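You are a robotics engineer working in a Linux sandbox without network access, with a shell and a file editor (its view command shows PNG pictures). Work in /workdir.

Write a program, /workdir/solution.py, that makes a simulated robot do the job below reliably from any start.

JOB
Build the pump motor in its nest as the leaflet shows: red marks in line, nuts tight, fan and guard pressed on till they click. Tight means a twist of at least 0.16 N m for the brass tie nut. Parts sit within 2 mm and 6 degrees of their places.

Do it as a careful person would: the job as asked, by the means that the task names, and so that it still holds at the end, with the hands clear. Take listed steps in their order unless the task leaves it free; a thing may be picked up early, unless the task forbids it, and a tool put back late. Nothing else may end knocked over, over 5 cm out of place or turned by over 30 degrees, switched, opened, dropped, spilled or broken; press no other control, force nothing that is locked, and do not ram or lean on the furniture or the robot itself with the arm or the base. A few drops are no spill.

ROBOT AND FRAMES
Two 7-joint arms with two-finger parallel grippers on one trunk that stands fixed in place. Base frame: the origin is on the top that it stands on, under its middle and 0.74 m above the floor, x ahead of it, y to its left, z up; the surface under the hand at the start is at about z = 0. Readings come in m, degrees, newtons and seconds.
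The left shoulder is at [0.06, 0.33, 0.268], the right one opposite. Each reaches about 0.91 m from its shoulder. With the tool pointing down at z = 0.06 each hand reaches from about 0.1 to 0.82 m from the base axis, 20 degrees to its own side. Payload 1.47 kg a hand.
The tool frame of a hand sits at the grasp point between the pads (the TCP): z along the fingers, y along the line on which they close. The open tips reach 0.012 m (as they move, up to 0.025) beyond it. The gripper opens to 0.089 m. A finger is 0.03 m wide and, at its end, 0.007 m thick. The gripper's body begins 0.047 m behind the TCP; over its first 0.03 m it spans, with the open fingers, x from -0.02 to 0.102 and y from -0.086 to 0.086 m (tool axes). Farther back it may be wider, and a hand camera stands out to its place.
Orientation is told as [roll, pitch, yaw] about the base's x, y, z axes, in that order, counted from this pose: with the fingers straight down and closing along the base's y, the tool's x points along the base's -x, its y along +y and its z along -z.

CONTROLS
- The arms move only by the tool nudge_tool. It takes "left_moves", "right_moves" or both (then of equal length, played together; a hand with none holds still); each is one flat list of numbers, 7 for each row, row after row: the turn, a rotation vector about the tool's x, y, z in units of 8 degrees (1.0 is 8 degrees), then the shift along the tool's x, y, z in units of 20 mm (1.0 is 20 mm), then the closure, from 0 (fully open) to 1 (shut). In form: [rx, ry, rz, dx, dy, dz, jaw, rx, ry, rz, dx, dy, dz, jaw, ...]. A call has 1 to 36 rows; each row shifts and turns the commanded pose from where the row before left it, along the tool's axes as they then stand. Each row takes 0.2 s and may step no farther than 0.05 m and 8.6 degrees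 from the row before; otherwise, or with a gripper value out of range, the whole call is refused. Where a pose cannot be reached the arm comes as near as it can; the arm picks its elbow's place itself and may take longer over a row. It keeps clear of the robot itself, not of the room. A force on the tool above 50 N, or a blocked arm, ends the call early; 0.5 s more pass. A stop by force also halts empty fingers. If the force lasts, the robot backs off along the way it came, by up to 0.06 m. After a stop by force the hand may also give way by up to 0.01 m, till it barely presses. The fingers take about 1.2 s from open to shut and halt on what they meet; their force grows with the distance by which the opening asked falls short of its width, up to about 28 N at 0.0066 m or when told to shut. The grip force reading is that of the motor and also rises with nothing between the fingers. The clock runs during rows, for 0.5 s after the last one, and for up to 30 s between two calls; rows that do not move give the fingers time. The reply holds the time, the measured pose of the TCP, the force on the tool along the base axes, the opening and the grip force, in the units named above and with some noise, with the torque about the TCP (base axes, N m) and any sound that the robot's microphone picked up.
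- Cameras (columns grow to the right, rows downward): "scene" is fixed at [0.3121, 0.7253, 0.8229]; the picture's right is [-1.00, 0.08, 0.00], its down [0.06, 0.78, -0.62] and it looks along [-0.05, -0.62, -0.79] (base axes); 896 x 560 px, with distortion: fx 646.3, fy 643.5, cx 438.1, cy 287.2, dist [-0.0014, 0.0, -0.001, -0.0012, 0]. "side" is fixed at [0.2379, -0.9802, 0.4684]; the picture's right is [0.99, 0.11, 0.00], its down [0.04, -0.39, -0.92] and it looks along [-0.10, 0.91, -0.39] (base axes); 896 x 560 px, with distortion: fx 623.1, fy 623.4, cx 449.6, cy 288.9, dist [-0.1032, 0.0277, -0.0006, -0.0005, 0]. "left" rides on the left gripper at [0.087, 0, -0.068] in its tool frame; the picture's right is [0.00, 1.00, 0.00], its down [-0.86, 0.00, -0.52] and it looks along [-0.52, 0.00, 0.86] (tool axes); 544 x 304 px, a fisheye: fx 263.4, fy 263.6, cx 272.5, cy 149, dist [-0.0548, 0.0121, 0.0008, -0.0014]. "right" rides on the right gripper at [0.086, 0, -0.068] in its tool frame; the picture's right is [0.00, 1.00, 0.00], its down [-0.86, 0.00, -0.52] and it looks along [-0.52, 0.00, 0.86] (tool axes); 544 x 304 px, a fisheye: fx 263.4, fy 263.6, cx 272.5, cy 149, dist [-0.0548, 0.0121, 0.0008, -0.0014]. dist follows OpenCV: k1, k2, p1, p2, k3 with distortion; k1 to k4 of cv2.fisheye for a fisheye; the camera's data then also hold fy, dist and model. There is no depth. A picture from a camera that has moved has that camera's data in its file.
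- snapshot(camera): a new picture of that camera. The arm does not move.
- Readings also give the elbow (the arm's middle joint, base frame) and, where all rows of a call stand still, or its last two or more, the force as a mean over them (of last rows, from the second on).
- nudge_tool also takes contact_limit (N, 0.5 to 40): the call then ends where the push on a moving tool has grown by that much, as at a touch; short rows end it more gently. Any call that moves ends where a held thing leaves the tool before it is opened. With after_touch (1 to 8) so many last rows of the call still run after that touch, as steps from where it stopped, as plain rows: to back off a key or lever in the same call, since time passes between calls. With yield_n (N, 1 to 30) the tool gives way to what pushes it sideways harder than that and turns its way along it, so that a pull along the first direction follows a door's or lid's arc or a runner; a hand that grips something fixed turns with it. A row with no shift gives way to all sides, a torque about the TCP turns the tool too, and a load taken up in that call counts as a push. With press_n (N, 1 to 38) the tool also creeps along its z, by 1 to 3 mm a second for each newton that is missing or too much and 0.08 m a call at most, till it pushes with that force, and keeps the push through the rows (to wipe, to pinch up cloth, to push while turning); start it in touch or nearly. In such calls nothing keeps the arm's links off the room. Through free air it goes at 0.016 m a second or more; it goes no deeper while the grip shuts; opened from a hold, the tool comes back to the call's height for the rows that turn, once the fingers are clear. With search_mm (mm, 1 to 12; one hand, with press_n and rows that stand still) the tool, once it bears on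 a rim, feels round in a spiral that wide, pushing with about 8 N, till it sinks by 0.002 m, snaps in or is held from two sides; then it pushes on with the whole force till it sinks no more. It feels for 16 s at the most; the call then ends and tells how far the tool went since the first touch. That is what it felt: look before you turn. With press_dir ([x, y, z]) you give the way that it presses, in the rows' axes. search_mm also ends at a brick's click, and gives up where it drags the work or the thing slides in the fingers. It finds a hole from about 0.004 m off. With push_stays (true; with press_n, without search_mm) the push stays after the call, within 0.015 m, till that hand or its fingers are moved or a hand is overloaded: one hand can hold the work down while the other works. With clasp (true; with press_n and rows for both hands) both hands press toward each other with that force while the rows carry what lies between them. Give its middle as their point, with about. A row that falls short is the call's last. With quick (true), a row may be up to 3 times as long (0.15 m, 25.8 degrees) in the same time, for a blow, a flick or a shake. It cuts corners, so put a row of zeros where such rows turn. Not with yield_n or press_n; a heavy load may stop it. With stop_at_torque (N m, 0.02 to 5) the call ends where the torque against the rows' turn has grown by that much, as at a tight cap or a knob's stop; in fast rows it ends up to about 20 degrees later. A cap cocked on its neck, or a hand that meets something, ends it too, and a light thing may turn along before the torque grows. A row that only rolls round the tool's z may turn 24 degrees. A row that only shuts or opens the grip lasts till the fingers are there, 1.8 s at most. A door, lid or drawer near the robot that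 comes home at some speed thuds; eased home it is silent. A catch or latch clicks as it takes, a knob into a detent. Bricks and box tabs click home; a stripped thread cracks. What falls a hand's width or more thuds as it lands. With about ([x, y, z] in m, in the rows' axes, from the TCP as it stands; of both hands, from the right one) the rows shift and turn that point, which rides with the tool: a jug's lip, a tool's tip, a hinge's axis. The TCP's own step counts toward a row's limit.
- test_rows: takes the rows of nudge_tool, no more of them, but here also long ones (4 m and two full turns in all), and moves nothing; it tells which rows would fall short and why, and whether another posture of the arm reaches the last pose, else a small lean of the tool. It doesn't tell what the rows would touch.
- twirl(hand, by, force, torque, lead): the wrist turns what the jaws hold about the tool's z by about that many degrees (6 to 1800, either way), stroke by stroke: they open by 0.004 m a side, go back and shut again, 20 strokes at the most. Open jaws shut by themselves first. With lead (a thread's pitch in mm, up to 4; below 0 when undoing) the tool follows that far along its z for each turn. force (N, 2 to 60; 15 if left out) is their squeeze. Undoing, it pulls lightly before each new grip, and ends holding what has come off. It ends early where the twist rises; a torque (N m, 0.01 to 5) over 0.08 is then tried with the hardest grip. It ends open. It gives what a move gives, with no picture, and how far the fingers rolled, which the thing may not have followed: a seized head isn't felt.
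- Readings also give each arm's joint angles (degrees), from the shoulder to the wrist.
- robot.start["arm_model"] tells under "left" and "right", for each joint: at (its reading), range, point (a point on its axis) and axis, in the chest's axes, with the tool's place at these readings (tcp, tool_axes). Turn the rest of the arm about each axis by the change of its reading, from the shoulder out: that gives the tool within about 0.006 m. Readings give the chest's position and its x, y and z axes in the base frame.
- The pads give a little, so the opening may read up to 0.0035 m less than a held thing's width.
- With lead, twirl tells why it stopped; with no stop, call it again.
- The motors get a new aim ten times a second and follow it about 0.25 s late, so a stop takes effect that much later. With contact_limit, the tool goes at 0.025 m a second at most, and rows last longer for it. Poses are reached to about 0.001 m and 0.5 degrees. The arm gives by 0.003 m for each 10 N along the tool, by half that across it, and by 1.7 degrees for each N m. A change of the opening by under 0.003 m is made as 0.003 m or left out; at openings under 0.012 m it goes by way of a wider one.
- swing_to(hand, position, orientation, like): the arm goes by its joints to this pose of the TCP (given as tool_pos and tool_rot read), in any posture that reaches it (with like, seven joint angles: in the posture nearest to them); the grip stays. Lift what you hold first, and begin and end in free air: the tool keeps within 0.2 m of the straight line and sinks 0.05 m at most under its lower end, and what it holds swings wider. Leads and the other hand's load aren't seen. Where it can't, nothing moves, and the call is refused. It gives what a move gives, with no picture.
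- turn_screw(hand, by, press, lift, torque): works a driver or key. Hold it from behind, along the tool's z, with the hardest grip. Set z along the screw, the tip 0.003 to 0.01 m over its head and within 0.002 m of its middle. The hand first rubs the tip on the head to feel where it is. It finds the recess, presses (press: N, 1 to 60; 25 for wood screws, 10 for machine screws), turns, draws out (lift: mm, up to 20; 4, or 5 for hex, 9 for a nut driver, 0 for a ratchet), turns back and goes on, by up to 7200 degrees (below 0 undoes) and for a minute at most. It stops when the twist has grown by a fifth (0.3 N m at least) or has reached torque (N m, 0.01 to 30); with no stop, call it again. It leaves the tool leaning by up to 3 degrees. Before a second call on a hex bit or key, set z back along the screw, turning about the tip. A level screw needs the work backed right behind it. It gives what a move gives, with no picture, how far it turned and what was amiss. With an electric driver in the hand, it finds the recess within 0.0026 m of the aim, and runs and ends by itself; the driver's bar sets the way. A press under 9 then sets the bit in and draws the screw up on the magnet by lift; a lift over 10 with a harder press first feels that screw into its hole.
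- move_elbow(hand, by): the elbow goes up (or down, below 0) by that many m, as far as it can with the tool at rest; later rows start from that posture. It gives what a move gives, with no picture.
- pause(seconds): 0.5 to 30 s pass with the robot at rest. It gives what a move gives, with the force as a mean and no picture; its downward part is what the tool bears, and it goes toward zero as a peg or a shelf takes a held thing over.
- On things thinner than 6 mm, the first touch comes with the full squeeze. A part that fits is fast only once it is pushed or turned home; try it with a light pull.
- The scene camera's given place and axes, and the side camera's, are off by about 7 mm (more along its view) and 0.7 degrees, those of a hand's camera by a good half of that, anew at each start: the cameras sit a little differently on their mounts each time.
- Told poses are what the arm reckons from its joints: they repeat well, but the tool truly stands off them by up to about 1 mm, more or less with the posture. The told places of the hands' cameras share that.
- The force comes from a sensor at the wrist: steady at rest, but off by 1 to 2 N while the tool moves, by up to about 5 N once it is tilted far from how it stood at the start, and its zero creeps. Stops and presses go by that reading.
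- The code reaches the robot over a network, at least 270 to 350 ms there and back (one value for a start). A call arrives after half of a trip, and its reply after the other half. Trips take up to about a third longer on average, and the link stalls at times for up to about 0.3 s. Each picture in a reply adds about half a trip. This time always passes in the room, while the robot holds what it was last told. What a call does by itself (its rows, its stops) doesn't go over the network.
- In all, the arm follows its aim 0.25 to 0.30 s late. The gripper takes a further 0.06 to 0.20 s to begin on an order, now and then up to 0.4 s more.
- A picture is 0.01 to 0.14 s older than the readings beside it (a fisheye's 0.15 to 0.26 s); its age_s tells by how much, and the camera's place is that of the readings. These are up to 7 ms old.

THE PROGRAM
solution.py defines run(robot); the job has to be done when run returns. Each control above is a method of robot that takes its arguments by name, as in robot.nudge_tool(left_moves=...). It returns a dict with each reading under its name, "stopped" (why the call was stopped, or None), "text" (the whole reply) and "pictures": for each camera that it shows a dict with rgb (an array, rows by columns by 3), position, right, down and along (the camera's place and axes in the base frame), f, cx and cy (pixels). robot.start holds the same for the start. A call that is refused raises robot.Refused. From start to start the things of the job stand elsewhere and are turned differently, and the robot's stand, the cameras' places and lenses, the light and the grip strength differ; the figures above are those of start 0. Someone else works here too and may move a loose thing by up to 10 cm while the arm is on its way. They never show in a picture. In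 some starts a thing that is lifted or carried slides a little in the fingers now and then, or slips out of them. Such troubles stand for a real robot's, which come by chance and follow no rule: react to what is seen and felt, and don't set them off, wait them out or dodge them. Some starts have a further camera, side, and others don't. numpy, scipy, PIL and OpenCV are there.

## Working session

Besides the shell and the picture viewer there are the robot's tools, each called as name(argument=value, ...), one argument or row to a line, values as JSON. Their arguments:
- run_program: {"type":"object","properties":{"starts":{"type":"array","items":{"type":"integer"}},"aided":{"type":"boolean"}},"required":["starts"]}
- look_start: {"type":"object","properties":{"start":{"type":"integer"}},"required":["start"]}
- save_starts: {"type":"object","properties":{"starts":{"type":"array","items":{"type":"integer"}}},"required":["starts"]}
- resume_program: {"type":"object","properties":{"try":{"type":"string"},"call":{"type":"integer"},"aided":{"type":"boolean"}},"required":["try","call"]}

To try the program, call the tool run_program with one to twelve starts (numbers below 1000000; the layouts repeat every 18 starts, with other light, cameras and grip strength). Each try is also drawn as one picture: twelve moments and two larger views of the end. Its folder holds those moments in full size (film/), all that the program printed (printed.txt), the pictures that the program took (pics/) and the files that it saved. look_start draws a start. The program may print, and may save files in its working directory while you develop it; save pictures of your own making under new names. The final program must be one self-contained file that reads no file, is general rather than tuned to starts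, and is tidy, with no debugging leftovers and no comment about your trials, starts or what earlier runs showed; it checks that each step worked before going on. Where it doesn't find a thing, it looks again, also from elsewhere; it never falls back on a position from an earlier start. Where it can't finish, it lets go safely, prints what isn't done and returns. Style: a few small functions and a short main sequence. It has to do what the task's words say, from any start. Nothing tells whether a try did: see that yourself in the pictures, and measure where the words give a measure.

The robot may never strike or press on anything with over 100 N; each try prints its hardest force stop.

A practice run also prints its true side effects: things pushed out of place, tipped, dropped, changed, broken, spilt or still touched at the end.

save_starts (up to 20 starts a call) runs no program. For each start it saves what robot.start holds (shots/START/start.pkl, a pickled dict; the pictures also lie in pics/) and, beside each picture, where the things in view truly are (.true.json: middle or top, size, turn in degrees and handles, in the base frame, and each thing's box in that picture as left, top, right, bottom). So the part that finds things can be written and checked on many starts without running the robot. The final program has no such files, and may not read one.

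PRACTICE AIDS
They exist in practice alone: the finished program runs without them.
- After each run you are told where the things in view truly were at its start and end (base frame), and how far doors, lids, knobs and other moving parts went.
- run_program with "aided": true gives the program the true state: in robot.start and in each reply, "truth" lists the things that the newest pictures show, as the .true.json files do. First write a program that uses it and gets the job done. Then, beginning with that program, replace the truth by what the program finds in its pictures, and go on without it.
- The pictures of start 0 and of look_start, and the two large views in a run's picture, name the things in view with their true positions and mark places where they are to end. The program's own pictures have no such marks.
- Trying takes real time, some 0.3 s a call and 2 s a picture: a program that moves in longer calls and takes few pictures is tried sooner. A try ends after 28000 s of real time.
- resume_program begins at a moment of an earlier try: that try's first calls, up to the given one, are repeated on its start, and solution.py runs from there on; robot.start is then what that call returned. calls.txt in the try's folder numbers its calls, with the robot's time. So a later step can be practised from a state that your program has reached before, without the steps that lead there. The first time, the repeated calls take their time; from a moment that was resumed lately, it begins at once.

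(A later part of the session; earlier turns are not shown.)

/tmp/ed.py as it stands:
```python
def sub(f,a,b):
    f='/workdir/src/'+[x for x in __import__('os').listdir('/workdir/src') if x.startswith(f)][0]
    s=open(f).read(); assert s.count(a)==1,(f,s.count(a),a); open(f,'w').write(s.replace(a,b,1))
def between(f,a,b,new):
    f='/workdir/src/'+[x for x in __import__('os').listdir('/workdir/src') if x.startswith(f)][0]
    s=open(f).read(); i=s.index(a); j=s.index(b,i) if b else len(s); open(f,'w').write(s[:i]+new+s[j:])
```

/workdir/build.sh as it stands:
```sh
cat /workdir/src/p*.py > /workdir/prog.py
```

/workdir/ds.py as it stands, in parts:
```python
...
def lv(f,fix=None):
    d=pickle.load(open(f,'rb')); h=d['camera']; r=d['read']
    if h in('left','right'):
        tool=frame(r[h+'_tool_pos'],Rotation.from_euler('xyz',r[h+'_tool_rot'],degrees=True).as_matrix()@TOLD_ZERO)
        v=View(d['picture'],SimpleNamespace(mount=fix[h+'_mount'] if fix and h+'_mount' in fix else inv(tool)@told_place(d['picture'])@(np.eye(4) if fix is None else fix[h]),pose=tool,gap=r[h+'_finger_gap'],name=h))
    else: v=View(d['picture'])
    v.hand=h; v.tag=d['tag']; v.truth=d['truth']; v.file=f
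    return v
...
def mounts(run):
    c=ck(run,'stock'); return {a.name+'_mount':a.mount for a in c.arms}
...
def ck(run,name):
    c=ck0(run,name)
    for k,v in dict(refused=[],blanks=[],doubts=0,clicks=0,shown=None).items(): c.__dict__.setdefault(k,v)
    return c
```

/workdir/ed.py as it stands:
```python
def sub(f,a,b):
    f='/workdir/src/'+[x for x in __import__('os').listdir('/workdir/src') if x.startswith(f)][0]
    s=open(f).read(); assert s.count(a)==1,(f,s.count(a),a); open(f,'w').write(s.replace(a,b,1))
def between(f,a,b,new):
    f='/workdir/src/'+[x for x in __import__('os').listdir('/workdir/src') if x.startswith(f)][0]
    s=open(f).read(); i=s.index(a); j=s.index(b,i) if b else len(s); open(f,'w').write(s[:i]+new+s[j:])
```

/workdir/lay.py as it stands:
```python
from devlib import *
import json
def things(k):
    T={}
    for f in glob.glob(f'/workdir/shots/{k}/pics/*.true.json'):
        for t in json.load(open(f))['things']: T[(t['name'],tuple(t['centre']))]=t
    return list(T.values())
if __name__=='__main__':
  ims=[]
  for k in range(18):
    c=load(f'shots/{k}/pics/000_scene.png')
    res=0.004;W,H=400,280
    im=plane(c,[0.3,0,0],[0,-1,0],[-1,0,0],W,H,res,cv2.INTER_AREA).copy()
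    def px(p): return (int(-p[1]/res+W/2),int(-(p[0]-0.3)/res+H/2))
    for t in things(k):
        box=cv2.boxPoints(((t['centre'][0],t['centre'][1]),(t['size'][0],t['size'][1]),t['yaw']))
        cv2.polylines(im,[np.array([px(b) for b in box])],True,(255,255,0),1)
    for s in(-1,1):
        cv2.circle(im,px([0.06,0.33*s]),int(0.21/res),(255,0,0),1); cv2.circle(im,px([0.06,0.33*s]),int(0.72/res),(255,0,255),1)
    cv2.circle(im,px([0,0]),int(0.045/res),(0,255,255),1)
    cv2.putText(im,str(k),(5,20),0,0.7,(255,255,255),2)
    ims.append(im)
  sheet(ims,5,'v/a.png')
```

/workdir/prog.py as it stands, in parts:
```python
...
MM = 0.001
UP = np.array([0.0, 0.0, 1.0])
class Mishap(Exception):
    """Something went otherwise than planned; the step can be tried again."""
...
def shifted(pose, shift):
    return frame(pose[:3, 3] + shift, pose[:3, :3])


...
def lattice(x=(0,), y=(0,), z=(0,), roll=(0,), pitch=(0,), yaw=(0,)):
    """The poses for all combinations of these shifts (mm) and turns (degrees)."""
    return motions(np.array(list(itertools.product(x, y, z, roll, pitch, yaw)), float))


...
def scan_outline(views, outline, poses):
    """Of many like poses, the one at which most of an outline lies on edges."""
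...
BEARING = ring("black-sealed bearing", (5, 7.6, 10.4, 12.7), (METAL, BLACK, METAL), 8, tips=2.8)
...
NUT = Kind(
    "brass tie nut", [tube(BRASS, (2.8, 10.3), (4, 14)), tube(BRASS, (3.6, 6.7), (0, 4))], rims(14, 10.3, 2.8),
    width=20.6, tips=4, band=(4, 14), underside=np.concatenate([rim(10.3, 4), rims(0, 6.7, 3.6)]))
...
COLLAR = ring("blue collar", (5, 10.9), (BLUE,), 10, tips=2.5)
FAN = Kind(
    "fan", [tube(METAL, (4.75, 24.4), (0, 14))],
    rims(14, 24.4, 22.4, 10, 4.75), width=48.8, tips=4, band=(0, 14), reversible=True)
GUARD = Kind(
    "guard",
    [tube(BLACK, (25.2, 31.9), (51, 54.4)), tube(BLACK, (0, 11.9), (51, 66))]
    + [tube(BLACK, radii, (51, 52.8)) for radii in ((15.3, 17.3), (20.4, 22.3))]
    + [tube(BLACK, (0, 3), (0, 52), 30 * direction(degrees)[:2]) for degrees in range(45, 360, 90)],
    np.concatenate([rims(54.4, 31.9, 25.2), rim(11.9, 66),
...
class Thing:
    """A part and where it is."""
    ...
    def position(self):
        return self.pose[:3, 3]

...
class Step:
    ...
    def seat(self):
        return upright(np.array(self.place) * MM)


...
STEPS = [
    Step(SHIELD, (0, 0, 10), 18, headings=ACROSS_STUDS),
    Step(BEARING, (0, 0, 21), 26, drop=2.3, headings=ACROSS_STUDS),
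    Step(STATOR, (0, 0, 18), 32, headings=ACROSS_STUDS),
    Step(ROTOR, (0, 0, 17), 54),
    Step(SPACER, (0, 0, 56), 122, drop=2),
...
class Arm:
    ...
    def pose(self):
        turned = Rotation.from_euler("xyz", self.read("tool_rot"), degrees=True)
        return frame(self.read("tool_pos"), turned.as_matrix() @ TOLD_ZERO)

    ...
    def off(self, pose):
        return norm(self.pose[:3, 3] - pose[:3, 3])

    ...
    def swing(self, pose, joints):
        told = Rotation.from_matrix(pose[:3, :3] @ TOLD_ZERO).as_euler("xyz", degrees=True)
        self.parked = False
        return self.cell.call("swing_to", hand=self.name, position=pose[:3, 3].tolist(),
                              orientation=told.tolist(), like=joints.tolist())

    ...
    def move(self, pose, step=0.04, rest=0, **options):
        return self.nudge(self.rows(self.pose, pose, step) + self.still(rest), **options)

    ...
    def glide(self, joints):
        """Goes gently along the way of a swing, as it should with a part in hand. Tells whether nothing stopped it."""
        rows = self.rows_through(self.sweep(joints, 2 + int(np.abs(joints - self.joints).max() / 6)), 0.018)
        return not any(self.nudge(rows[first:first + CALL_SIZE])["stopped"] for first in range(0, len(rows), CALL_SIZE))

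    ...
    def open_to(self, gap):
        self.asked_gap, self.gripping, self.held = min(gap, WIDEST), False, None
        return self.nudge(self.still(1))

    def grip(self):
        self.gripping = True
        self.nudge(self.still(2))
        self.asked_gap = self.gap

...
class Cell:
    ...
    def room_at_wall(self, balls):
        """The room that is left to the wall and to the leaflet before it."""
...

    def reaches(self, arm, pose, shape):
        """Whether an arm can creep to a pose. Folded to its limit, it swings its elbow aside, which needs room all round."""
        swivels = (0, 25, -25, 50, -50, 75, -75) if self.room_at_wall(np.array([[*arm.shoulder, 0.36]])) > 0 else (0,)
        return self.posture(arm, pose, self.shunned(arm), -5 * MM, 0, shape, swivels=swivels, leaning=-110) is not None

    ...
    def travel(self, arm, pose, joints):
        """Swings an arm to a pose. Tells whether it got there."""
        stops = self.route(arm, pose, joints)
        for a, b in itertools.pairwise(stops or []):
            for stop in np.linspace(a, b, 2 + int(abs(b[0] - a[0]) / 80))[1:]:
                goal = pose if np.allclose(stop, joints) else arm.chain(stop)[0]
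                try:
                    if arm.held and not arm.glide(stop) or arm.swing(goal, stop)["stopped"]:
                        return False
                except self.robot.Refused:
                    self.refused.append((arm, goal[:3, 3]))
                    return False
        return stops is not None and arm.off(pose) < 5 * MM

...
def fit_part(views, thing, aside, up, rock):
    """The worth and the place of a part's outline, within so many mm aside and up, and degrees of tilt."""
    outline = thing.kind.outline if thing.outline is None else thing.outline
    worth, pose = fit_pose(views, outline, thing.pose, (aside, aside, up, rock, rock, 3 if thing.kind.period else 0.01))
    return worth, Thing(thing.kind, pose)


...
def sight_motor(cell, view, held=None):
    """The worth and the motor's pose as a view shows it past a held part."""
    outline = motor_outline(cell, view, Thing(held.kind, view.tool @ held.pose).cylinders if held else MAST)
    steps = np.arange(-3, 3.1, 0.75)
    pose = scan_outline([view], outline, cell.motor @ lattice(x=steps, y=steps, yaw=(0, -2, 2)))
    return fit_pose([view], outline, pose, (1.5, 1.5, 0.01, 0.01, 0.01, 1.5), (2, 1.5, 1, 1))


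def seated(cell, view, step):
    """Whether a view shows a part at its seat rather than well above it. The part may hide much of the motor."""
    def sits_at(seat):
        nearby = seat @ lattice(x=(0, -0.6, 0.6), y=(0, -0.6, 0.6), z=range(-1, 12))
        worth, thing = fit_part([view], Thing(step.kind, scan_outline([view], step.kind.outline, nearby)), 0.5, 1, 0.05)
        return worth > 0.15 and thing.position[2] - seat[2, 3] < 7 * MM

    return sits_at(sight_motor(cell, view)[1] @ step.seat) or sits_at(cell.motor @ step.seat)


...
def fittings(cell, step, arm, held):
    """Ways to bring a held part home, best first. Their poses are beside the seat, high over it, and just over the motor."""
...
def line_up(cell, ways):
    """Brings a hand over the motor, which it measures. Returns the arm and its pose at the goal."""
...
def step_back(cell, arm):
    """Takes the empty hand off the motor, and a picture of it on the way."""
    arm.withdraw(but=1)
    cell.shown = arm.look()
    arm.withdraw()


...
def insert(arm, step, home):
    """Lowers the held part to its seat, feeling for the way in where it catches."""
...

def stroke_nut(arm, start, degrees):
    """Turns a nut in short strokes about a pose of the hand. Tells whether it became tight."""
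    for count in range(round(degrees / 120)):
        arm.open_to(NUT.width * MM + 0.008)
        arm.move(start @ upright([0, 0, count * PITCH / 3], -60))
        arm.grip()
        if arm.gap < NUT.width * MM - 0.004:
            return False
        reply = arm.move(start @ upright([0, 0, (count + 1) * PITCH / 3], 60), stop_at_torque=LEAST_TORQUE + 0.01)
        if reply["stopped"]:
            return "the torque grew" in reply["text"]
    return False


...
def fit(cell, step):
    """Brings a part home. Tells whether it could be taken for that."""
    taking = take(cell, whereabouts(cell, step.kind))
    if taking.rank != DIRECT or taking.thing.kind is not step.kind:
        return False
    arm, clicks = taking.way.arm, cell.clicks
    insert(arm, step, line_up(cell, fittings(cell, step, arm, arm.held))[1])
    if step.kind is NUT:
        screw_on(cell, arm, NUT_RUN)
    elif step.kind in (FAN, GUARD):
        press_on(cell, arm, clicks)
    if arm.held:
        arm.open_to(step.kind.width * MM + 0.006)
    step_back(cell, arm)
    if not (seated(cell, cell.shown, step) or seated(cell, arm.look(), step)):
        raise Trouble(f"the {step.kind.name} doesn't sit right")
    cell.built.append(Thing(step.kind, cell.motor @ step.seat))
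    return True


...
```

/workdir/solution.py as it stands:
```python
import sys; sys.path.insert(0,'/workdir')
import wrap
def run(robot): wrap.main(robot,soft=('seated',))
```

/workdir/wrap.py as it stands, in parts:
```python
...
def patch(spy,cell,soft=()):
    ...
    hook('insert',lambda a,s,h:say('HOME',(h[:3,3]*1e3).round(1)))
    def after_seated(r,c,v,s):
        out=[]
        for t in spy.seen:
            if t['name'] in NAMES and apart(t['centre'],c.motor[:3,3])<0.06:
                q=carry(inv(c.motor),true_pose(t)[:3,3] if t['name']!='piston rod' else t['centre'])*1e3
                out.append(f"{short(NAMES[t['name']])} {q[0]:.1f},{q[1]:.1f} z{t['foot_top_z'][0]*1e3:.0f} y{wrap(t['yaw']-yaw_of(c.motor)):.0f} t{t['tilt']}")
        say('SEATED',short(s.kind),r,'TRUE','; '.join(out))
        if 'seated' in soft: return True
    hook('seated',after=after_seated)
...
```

```bash
cd /workdir && cat > e4.py <<'E'
from ed import *
sub('p5_','''    def reaches(self, arm, pose, shape):
        """Whether an arm can creep to a pose. Folded to its limit, it swings its elbow aside, which needs room all round."""
        swivels = (0, 25, -25, 50, -50, 75, -75) if self.room_at_wall(np.array([[*arm.shoulder, 0.36]])) > 0 else (0,)
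''','''    def elbow_free(self, arm):
        """Whether an arm's elbow has room all round; in slow moves the robot may swing it aside."""
        return self.room_at_wall(np.array([[*arm.shoulder, 0.36]])) > 0

    def reaches(self, arm, pose, shape):
        """Whether an arm can creep to a pose."""
        swivels = (0, 25, -25, 50, -50, 75, -75) if self.elbow_free(arm) else (0,)
''')
sub('p5_','''                    if arm.held and not arm.glide(stop) or arm.swing(goal, stop)["stopped"]:
''','''                    if arm.held and self.elbow_free(arm) and not arm.glide(stop) or arm.swing(goal, stop)["stopped"]:
''')
sub('p8_','''def stroke_nut(''','''def fell_home(cell, arm, step, home):
    """Follows a part that slipped on its way in, and grips it again. Tells whether it is at its seat."""
    thing, goal = cell.lost[-1], shifted(home, step.drop * MM * UP)
    held = Thing(step.kind, inv(arm.pose) @ thing.pose)
    sunk = step.kind is BEARING and thing.position[2] < step.entry * MM      # it then lies too deep to be gripped
    arm.move(goal, 2 * MM, contact_limit=4)
    arm.grip()
    if arm.off(goal) > 3 * MM or not (sunk or abs(arm.gap - step.kind.width * MM) < 4 * MM):
        arm.open_to(step.kind.width * MM + 0.006)
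        return False
    arm.held = held
    cell.lost.pop()
    return True


def stroke_nut(''')
sub('p8_','''    insert(arm, step, line_up(cell, fittings(cell, step, arm, arm.held))[1])
''','''    home = line_up(cell, fittings(cell, step, arm, arm.held))[1]
    try:
        insert(arm, step, home)
    except Mishap:
        if arm.held or not fell_home(cell, arm, step, home):
            raise
''')
E
python e4.py && sh build.sh && python - <<'E'
from ds import *
for r in sorted(glob.glob('runs/031_*')+glob.glob('runs/027_*')+glob.glob('runs/024_*')):
    c=ck(r[5:],'stock'); print(int(r.split('start')[1])%18,[bool(c.elbow_free(a)) for a in c.arms],end='; ')
E
sed -n 1,80p off.py | cut -c1-200
```

```text
0 [True, True]; 1 [True, True]; 2 [True, False]; 3 [True, False]; 5 [True, False]; 6 [True, True]; 10 [False, True]; 11 [True, True]; 12 [True, True]; 14 [True, True]; 15 [True, True]; 16 [False, True]; 0 [True, True]; 1 [True, True]; 2 [True, False]; 4 [True, True]; 5 [True, False]; 6 [True, True]; 7 [True, True]; 8 [True, True]; 9 [True, True]; 13 [True, False]; 14 [True, True]; 17 [True, True]; 2 [True, False]; 4 [True, True]; 5 [True, False]; 7 [True, True]; 9 [True, True]; 10 [False, True]; 11 [True, True]; 12 [True, True]; 13 [True, False]; 14 [True, True]; 15 [True, True]; 16 [False, True]; """offline flow test: kinematic robot, perception replaced by truth"""
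import sys,time,collections; sys.path.insert(0,'/workdir')
import prog
from ds import *
NESTS=pickle.load(open('/workdir/nests.pkl','rb'))
class Fake:
    class Refused(Exception): pass
    def __init__(s,k):
        s.start=pickle.load(open(f'/workdir/shots/{k}/start.pkl','rb')); s.r=dict(s.start); s.r['text']=''; s.r['stopped']=None; s.n=collections.Counter(); s.width=0; s.bad=[]
    def put(s,hand,pose,joints):
        s.r=dict(s.r); s.r[hand+'_tool_pos']=pose[:3,3].copy(); s.r[hand+'_tool_rot']=Rotation.from_matrix(pose[:3,:3]@TOLD_ZERO).as_euler('xyz',degrees=True); s.r[hand+'_joint angles']=joints
    def swing_to(s,hand,position,orientation,like):
        s.n['swing']+=1; s.r['stopped']=None
        s.put(hand,frame(position,Rotation.from_euler('xyz',orientation,degrees=True).as_matrix()@TOLD_ZERO),like); return s.r
    def nudge_tool(s,left_moves=None,right_moves=None,**kw):
        s.n['nudge']+=1; arm=s.cell.arms[left_moves is None]; rows=np.reshape(left_moves or right_moves,(-1,7)); P=arm.pose
        assert len(rows)<=36
        for r in rows:
            assert norm(r[3:6])*0.02<=0.05 and norm(r[:3])*8<=8.6
            P=P@frame(r[3:6]*0.02,turn(r[:3],8))
        if kw.get('contact_limit',0)>20: P=arm.pose
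        j=arm.solve(P,arm.joints.astype(float))
        if j is None or (j<arm.limits[:,0]).any() or (j>arm.limits[:,1]).any(): s.bad.append(('ik',P[:3,3].round(3))); j=arm.joints
        s.put(arm.name,P,j); s.r[arm.name+'_finger_gap']=s.width if rows[-1,6]==1 else 0.089*(1-rows[-1,6]); s.r['text']='heard: snap' if kw.get('contact_limit',0)>20 else 'the torque grew'*('stop_at_
    def test_rows(s,**kw):
        assert len(list(kw.values())[0])<=252
        return dict(text='')
    def twirl(s,**kw): return dict(s.r,text='stopped: rose to the torque',**{'fingers rolled':900})
def true6(t):
    P=true_pose(t)
    if t['tilt']>3 and NAMES[t['name']] is ECCENTRIC:
        th=Thing(ECCENTRIC,upright(P[:3,3]*[1,1,0],t['yaw'])@frame([0,0,0],turn(direction(TILTDIR),t['tilt']))); return shifted(th.pose,-th.balls[:,2].min()*UP)
    return P
TILTDIR=0; LIMIT=70
def stub():
    prog.Arm.look=lambda s:SimpleNamespace(arm=s,tool=s.pose,hide=lambda *a:0)
    prog.Cell.screen=lambda s,v,t=None:v
    prog.judge=prog.measure=lambda v,t:(1,t)
    prog.fit_part=lambda v,t,*a:(1,t)
    prog.sight_motor=lambda c,v,h=None:(1,c.motor)
    prog.seated=lambda *a:True
    import itertools; A=itertools.cycle([0,9,0,0,0]); prog.mark_angle=lambda *a:next(A)
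    prog.calibrate=lambda V,N:(V[0].arm.mount,N,1)
def settle(t):
    if t.aslant<30: return t.levelled
    z=t.pose[:3,2]
    if t.aslant>150: R=turn(np.cross(z,-UP)/(norm(np.cross(z,UP))+1e-9),180-tilt_of(t.pose))
    else: a=np.cross(UP,z); R=turn(a/norm(a),90-tilt_of(t.pose))
    th=Thing(t.kind,frame(t.position,R@t.pose[:3,:3])); return Thing(t.kind,shifted(th.pose,-th.balls[:,2].min()*UP))
def make(k):
    f=Fake(k); cell=Cell(f); f.cell=cell; find_nest(cell); cell.nest=upright(cell.nest[:3,3],round(yaw_of(cell.nest)/45)*45)
    T=[Thing(NAMES[t['name']],true6(t)) for t in things(k) if t['name'] in NAMES and apart(t['centre'],cell.nest[:3,3])<0.75]
    q=carry(inv(cell.nest),CHART); cell.covered[:]=(np.abs(q[...,1])>0.62)|(q[...,0]<-0.33)|(q[...,0]>0.24)|((np.abs(q[...,0])<0.068)&(np.abs(q[...,1])<0.055))
    for x,y,r,a,b in np.concatenate([t.cylinders for t in T]+[cell.obstacles()]):
        if a<0.06: cell.covered[np.hypot(CHART[...,0]-x,CHART[...,1]-y)<r]=1
    return f,cell,T
def one(k,fall=None):
    stub(); t0=time.time(); f,cell,T=make(k); out=[]
    look=Cell.look_at; miss=[]
    def look_at(s,target,*a,**kw):
        v=look(s,target,*a,**kw)
        if v is None: miss.append('X')
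        return v
    def locate(cell,kind,survey=()):
        src=cell.lost if any(t.kind is kind for t in cell.lost) else T
        t=next(t for t in src if t.kind is kind); src.remove(t)
        if src is cell.lost: t=settle(t)
        look_at(cell,t.centre*[1,1,0]); cell.things.append(t); return t
    prog.locate=locate
    ro=prog.reach_over; po=prog.push_out; en=prog.enter; W=[]
    prog.enter=lambda c,w:(W.append(w),en(c,w))[1]
    def push_out(c,t):
        r=po(c,t)
        if r:
            d=W[-1].goal[:3,3]-W[-1].poses[-1][:3,3]; c.lost[-1]=Thing(t.kind,shifted(t.pose,d*55/75)); out.append('PUSH%s>%s'%(W[-1].arm.name[0],(c.lost[-1].position[:2]*1e3).round()))
        return r
    prog.push_out=push_out
    def reach_over(cell,thing):
        thing,tk=ro(cell,thing); f.width=thing.kind.width*MM; P=tk.thing.pose@tk.grasp
        back=apart(tk.way.poses[1][:3,3],P[:3,3]); side=apart(tk.way.gate[:3,3],tk.way.poses[0][:3,3])
```

```bash
cd /workdir && echo '{"180":"/workdir/runs/032_start180/my/ck_s1.pkl"}' > resume.json && sed -i 's/^CAP=.*/CAP=520/' dev.py
```

```text
(no output)
```

resume_program(
  try="032_start180",
  call=202,
  aided=true,
)

```text
start 180: the program ran to its end; ended at 521 s after 55 calls; force stops 0; side effects: none; picture: runs/033_start180/film.png
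truly, at the start (base frame, m): end shield middle [0.269, 0.192, 0.039], turned -180.0 degrees; black-sealed bearing middle [0.226, 0.32, 0.004], turned -42.0 degrees; black-sealed bearing middle [0.314, 0.334, 0.004], turned 141.0 degrees; small stator middle [0.408, 0.412, 0.023], turned -8.0 degrees; small rotor middle [0.349, 0.119, 0.053], turned 116.0 degrees; brass spacer middle [0.168, 0.384, 0.008], turned -127.0 degrees; flanged crankcase middle [0.106, 0.085, 0.023], turned -82.0 degrees; weighted eccentric middle [0.264, -0.411, 0.008], turned 167.0 degrees; red-sealed bearing middle [0.235, -0.261, 0.004], turned 129.0 degrees; piston rod middle [0.178, -0.459, 0.01], turned -143.0 degrees; blue collar middle [0.327, -0.168, 0.005], turned -54.0 degrees; brass tie nut middle [0.134, -0.105, 0.007], turned -85.0 degrees; white fan middle [0.38, -0.003, 0.007], turned -35.0 degrees; four-legged guard middle [0.116, 0.196, 0.033], turned 159.0 degrees; pump motor leaflet middle [0.595, 0.134, 0.133], turned -77.0 degrees
truly, at the end (base frame, m): end shield middle [0.255, 0.041, 0.049], turned -90.0 degrees; black-sealed bearing middle [0.255, 0.041, 0.025], turned -105.0 degrees; black-sealed bearing middle [0.314, 0.334, 0.004], turned 141.0 degrees; small stator middle [0.408, 0.412, 0.023], turned -8.0 degrees; small rotor middle [0.349, 0.119, 0.053], turned 116.0 degrees; brass spacer middle [0.168, 0.384, 0.008], turned -127.0 degrees; flanged crankcase middle [0.106, 0.085, 0.023], turned -82.0 degrees; weighted eccentric middle [0.264, -0.411, 0.008], turned 167.0 degrees; red-sealed bearing middle [0.235, -0.261, 0.004], turned 129.0 degrees; piston rod middle [0.178, -0.459, 0.01], turned -143.0 degrees; blue collar middle [0.327, -0.168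, 0.005], turned -54.0 degrees; brass tie nut middle [0.031, -0.24, 0.007], turned -6.0 degrees; brass tie nut middle [0.134, -0.105, 0.007], turned -85.0 degrees; white fan middle [0.38, -0.003, 0.007], turned -35.0 degrees; four-legged guard middle [0.116, 0.196, 0.033], turned 159.0 degrees; pump motor leaflet middle [0.595, 0.134, 0.133], turned -77.0 degrees
Trying again: the black-sealed bearing slipped out of the fingers.
```

```bash
cd /workdir && n=$(grep -n "^HOME" runs/033_start180/log.txt | sed -n 1p | cut -d: -f1); sed -n "$((n)),$((n+22))p" runs/033_start180/log.txt | grep -v -E "snap|swing|test" | cut -c1-220
```

```text
HOME [255.7  39.1  48.5]
238 485.4 nudge r contact=4 p[254.5 39.5 59.3] r[0.3 -0.7 179.7] F[-1.06 0.97 0.59] g25.1  
239 487.0 nudge r contact=4 p[256.1 39.6 57.4] r[0.6 -0.3 179.7] F[-1.21 0.88 0.84] g0.0  stopped in row 4 (right hand): the held thing left the tool; the commanded pose is now the measured one
240 489.1 nudge r  p[256.1 39.6 57.4] r[0.6 -0.3 179.7] F[-1.25 0.75 0.87] g0.0  
241 490.8 nudge r  p[256.1 39.6 57.4] r[0.6 -0.3 179.7] F[-1.29 0.72 0.86] g30.7  
242 492.5 nudge r contact=4 p[255.8 39.6 50.6] r[0.6 -0.3 179.7] F[-1.4 0.8 0.7] g30.7  
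243 494.4 nudge r  p[255.5 39.9 52.9] r[0.3 -0.1 179.7] F[-1.52 1.48 3.98] g0.0  
244 496.6 nudge r  p[255.3 39.5 52.9] r[0.5 -0.2 179.7] F[-1.2 0.61 1.66] g30.7  
PRINT Trying again: the black-sealed bearing slipped out of the fingers.
245 498.7 nudge r  p[256.0 38.5 134.2] r[0.4 -0.2 179.7] F[-1.2 0.7 0.6] g30.7  
246 500.1 nudge r  p[256.3 38.6 157.8] r[0.4 -0.2 179.7] F[-1.2 0.7 0.7] g30.7  
247 501.8 nudge r  p[209.9 40.8 158.9] r[0.5 -0.2 179.7] F[-1.0 0.9 0.5] g30.7  
249 505.4 nudge r  p[226.3 -11.1 192.6] r[-0.2 20.2 -120.1] F[-1.7 1.86 0.75] g30.7  
INSPECT black [0.256 0.039] 0.00 
252 511.0 nudge r  p[170.2 -3.6 247.4] r[0.0 24.9 -120.1] F[-1.76 2.1 0.6] g30.7  
255 516.4 nudge r  p[390.6 -3.4 247.7] r[0.1 25.1 -120.1] F[-1.63 2.11 0.64] g30.7  
CAPPED
```

```bash
cd /workdir && cat > t11.py <<'E'
from ds import *
import sys,re,os
from multiprocessing import Pool
def score(cell,view,step):
    out=[]
    for motor in (sight_motor(cell,view)[1],cell.motor):
        seat=motor@step.seat
        nearby = seat @ lattice(x=(0, -0.6, 0.6), y=(0, -0.6, 0.6), z=range(-1, 12))
        worth, thing = fit_part([view], Thing(step.kind, scan_outline([view], step.kind.outline, nearby)), 0.5, 1, 0.05)
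        out.append(worth*(thing.position[2]-seat[2,3]<7*MM))
    return max(out)
def one(run):
    fix=mounts(run); R=[]; cur=None; snap=None
    for l in open(f'runs/{run}/log.txt'):
        m=re.match(r'== s(\d+) ',l)
        if m: cur=int(m[1])
        m=re.match(r'(\d+) snap',l)
        if m: snap=int(m[1])
        if l.startswith('SEATED') and os.path.exists(f'runs/{run}/my/ck_s{cur+1}.pkl'):
            v=lv(glob.glob(f'runs/{run}/my/{snap:04d}_*.pkl')[0],fix)
            c=ck(run,f's{cur+1}'); neg=score(c,v,STEPS[cur+1]); c.built.pop(); pos=score(c,v,STEPS[cur])
            R+= [(cur,1,pos),(cur+1,0,neg)]
    return R
with Pool(2) as p: R=np.array(sum(p.map(one,[r[5:] for r in sorted(glob.glob('runs/031_*'))]),[]))
for i,s in enumerate(STEPS):
    print(i,s.kind.name[:12].ljust(12),'pos',np.sort(R[(R[:,0]==i)&(R[:,1]==1),2]).round(2),'neg',np.sort(R[(R[:,0]==i)&(R[:,1]==0),2]).round(2)[-4:])
E
OMP_NUM_THREADS=1 python t11.py; python - <<'E'
import t11
E
```

```text
0 end shield   pos [0.59 0.6  0.63 0.66 0.67 0.68 0.68 0.69 0.71 0.72 0.75 0.76] neg []
1 black-sealed pos [0.64 0.73 0.79 0.83 0.84 0.84 0.85 0.86 0.87 0.88 0.89] neg [0.41 0.41 0.43 0.43]
2 stator       pos [0.51 0.52 0.57 0.58 0.6  0.61 0.63 0.64 0.65 0.65 0.69] neg [0.27 0.28 0.3  0.34]
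3 rotor        pos [0.6  0.64 0.69 0.7  0.7  0.71 0.71 0.71 0.72 0.75 0.76] neg [0. 0. 0. 0.]
4 brass spacer pos [0.32 0.4  0.43 0.45 0.45 0.45 0.46 0.49 0.5  0.5 ] neg [0.31 0.31 0.32 0.41]
5 crankcase    pos [0.42 0.49 0.51 0.57 0.64 0.67 0.67 0.68 0.72 0.73] neg [0.21 0.21 0.22 0.22]
6 brass tie nu pos [0.49 0.64 0.65 0.68 0.72 0.76 0.77 0.8  0.82 0.85] neg [0.21 0.22 0.25 0.33]
7 brass tie nu pos [0.55 0.68 0.71 0.72 0.76 0.79 0.82 0.88 0.9  0.91] neg [0.22 0.25 0.26 0.26]
8 black-sealed pos [0.47 0.51 0.54 0.55 0.57 0.57 0.61 0.62 0.62 0.66] neg [0.3  0.31 0.34 0.34]
9 eccentric    pos [0.35 0.42 0.46 0.48 0.49 0.55 0.58 0.6  0.62 0.64] neg [0.29 0.29 0.31 0.31]
10 red-sealed b pos [0.31 0.46 0.52 0.53 0.58 0.6  0.61 0.64 0.68 0.68] neg [0.18 0.24 0.25 0.26]
11 piston rod   pos [0.36 0.47 0.48 0.55 0.56 0.56 0.56 0.56 0.57 0.6 ] neg [0.29 0.32 0.38 0.42]
12 blue collar  pos [0.39 0.45 0.45 0.47 0.47 0.49 0.5  0.5  0.54 0.54] neg [0.29 0.42 0.52 0.61]
13 fan          pos [0.61 0.64 0.66 0.66 0.66 0.67 0.67 0.68 0.69 0.75] neg [0.22 0.22 0.24 0.24]
14 guard        pos [] neg [0.2  0.21 0.21 0.21]
Still running in the background as job /tmp/bash_jobs.1000/68483c1881b9 (pid 15582).
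```

```bash
kill -- -$(cat /tmp/bash_jobs.1000/68483c1881b9/pid); cd /workdir && cat > e5.py <<'E'
from ed import *
between('p8_','def fell_home(','def stroke_nut(','''def grip_again(arm, thing, goal):
    """Follows a part that has slipped down to where the hand was going. Tells whether the hand holds it again."""
    held, width = Thing(thing.kind, inv(arm.pose) @ thing.pose), thing.kind.width * MM
    arm.move(goal, 2 * MM, contact_limit=4)
    arm.grip()
    if arm.off(goal) < 3 * MM and abs(arm.gap - width) < 4 * MM:
        arm.held = held
    else:
        arm.open_to(width + 0.006)
    return arm.held is not None


def fell_home(cell, arm, step, home):
    """Tells whether a part that slipped on its way in is at its seat. One that needs more work is gripped again."""
    thing = cell.lost[-1]
    if step.kind in (NUT, FAN, GUARD):
        return grip_again(arm, thing, shifted(home, step.drop * MM * UP))
    step_back(cell, arm)
    return thing.position[2] < (step.entry - 3) * MM or seated(cell, cell.shown, step, least=0.45)


''')
sub('p8_','''        if arm.held or not fell_home(cell, arm, step, home):
            raise
''','''        if arm.held or not fell_home(cell, arm, step, home):
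            raise
        cell.lost.pop()
''')
sub('p6_','def seated(cell, view, step):','def seated(cell, view, step, least=0.15):')
sub('p6_','return worth > 0.15 and thing','return worth > least and thing')
E
python e5.py && sh build.sh && sed -i 's/lambda r,c,v,s:/lambda r,c,v,s,**k:/; s/def after_seated(r,c,v,s):/def after_seated(r,c,v,s,**k):/' wrap.py && sed -i "s/if 'seated' in soft: return True/if 'seated' in soft and not k: return True/" wrap.py && sed -i 's/^CAP=.*/CAP=510/' dev.py
```

```text
(no output)
```

resume_program(
  try="032_start180",
  call=202,
  aided=true,
)

```text
start 180: the program ran to its end; ended at 512 s after 50 calls; force stops 0; side effects: none; picture: runs/034_start180/film.png
truly, at the start (base frame, m): end shield middle [0.269, 0.192, 0.039], turned -180.0 degrees; black-sealed bearing middle [0.226, 0.32, 0.004], turned -42.0 degrees; black-sealed bearing middle [0.314, 0.334, 0.004], turned 141.0 degrees; small stator middle [0.408, 0.412, 0.023], turned -8.0 degrees; small rotor middle [0.349, 0.119, 0.053], turned 116.0 degrees; brass spacer middle [0.168, 0.384, 0.008], turned -127.0 degrees; flanged crankcase middle [0.106, 0.085, 0.023], turned -82.0 degrees; weighted eccentric middle [0.264, -0.411, 0.008], turned 167.0 degrees; red-sealed bearing middle [0.235, -0.261, 0.004], turned 129.0 degrees; piston rod middle [0.178, -0.459, 0.01], turned -143.0 degrees; blue collar middle [0.327, -0.168, 0.005], turned -54.0 degrees; brass tie nut middle [0.134, -0.105, 0.007], turned -85.0 degrees; white fan middle [0.38, -0.003, 0.007], turned -35.0 degrees; four-legged guard middle [0.116, 0.196, 0.033], turned 159.0 degrees; pump motor leaflet middle [0.595, 0.134, 0.133], turned -77.0 degrees
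truly, at the end (base frame, m): end shield middle [0.255, 0.039, 0.049], turned -90.0 degrees; black-sealed bearing middle [0.255, 0.039, 0.025], turned -103.0 degrees; black-sealed bearing middle [0.314, 0.334, 0.004], turned 141.0 degrees; small stator middle [0.408, 0.412, 0.023], turned -8.0 degrees; small rotor middle [0.349, 0.119, 0.053], turned 116.0 degrees; brass spacer middle [0.168, 0.384, 0.008], turned -127.0 degrees; flanged crankcase middle [0.106, 0.085, 0.023], turned -82.0 degrees; weighted eccentric middle [0.264, -0.411, 0.008], turned 167.0 degrees; red-sealed bearing middle [0.235, -0.261, 0.004], turned 129.0 degrees; piston rod middle [0.178, -0.459, 0.01], turned -143.0 degrees; blue collar middle [0.327, -0.168, 0.005], turned -54.0 degrees; brass tie nut middle [0.031, -0.24, 0.007], turned -6.0 degrees; brass tie nut middle [0.134, -0.105, 0.007], turned -85.0 degrees; white fan middle [0.38, -0.003, 0.007], turned -35.0 degrees; four-legged guard middle [0.116, 0.196, 0.033], turned 159.0 degrees; pump motor leaflet middle [0.595, 0.134, 0.133], turned -77.0 degrees
```

```bash
cd /workdir && n=$(grep -n "^HOME" runs/034_start180/log.txt | sed -n 1p | cut -d: -f1); sed -n "$((n)),$((n+26))p" runs/034_start180/log.txt | grep -v -E "snap|swing|test" | cut -c1-180
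```

```text
HOME [255.6  39.2  49.8]
235 482.4 nudge r contact=4 p[256.8 38.5 60.5] r[0.4 0.5 -180.0] F[-1.02 0.89 0.57] g25.1  
236 484.1 nudge r contact=4 p[255.6 38.6 58.6] r[0.5 -0.2 -180.0] F[-1.04 0.95 0.57] g25.1  
237 486.6 nudge r contact=4 p[255.2 39.7 54.2] r[0.5 -0.2 -180.0] F[-1.2 0.3 0.7] g25.1  stopped in row 7 (right hand): the force on the tool changed by as much as was asked; the c
238 488.4 nudge r  p[255.3 39.8 54.3] r[0.5 -0.2 -180.0] F[-1.13 0.68 0.71] g31.4  
239 490.6 nudge r  p[255.6 38.8 138.2] r[0.5 -0.2 -180.0] F[-1.2 0.7 0.6] g31.4  
240 491.9 nudge r  p[257.1 40.3 160.7] r[0.5 -0.2 -180.0] F[-1.1 0.9 0.8] g31.4  
241 493.6 nudge r  p[210.6 39.8 159.4] r[0.5 -0.1 -180.0] F[-1.0 1.1 0.5] g31.4  
242 494.8 nudge r  p[211.0 39.8 159.4] r[0.5 -0.2 -180.0] F[-0.99 0.85 0.56] g31.4  
MOTOR 0.72 [ 0.1 -0.1] -0.0
SEATED black True TRUE shiel -0.0,-0.1 z10 y-0 t0; black -0.0,-0.1 z21 y-13 t0
== s2 at call 243 cpu 2
244 496.8 nudge l  p[272.4 542.3 379.9] r[0.1 0.0 -135.2] F[0.23 0.4 0.12] g71.6  
OVER stato left rank 0 lean 0 heading 15 crowd 0.0
250 506.9 nudge l  p[408.1 412.1 175.0] r[0.2 0.0 -164.8] F[-0.3 0.19 0.3] g71.6  
CONFIRM 1.23 stato [408.7 411.8 -0.7] y-0 t0 ERR 0.7,-0.2,-0.7
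CAPPED
```

```bash
cd /workdir && cp prog.py solution.py && cat > t12.py <<'E'
import off,prog
from prog import *
ins=prog.insert; done=set()
def insert(arm,step,home):
    if step not in done and step.kind in (BEARING,NUT,FAN,COLLAR):
        done.add(step); arm.way.insert(0,np.r_[home[:2,3],arm.pose[2,3]]); arm.move(shifted(home,0.004*UP))
        load=arm.load; arm.held=None; arm.cell.lost.append(load); arm.open_to(load.kind.width*MM+0.006); raise Mishap('slipped')
    return ins(arm,step,home)
prog.insert=insert
st=off.stub
def stub(): st(); prog.seated=lambda *a,**k:True
off.stub=stub
print(off.one(1), len(done))
E
timeout 200 python t12.py 2>&1 | tail -5 | cut -c1-250; timeout 100 python smoke.py 181 150 2>&1 | tail -3; cmp prog.py solution.py
```

```text
1 9s {'swing': 108, 'nudge': 290} |X| bad3 | shi:r bea:r sta:r rot:r*1/-15s40 rot:r spa:rs40 cra:rs40 nut:r nut:r bea:r ecc:r bea:r rod:r col:r fan:l gua:l 6
Stopped: the left camera doesn't show the nest clearly. Not fitted: end shield, black-sealed bearing, stator, rotor, brass spacer, crankcase, brass tie nut, brass tie nut, black-sealed bearing, eccentric, red-sealed bearing, piston rod, blue collar, fan, guard.
```

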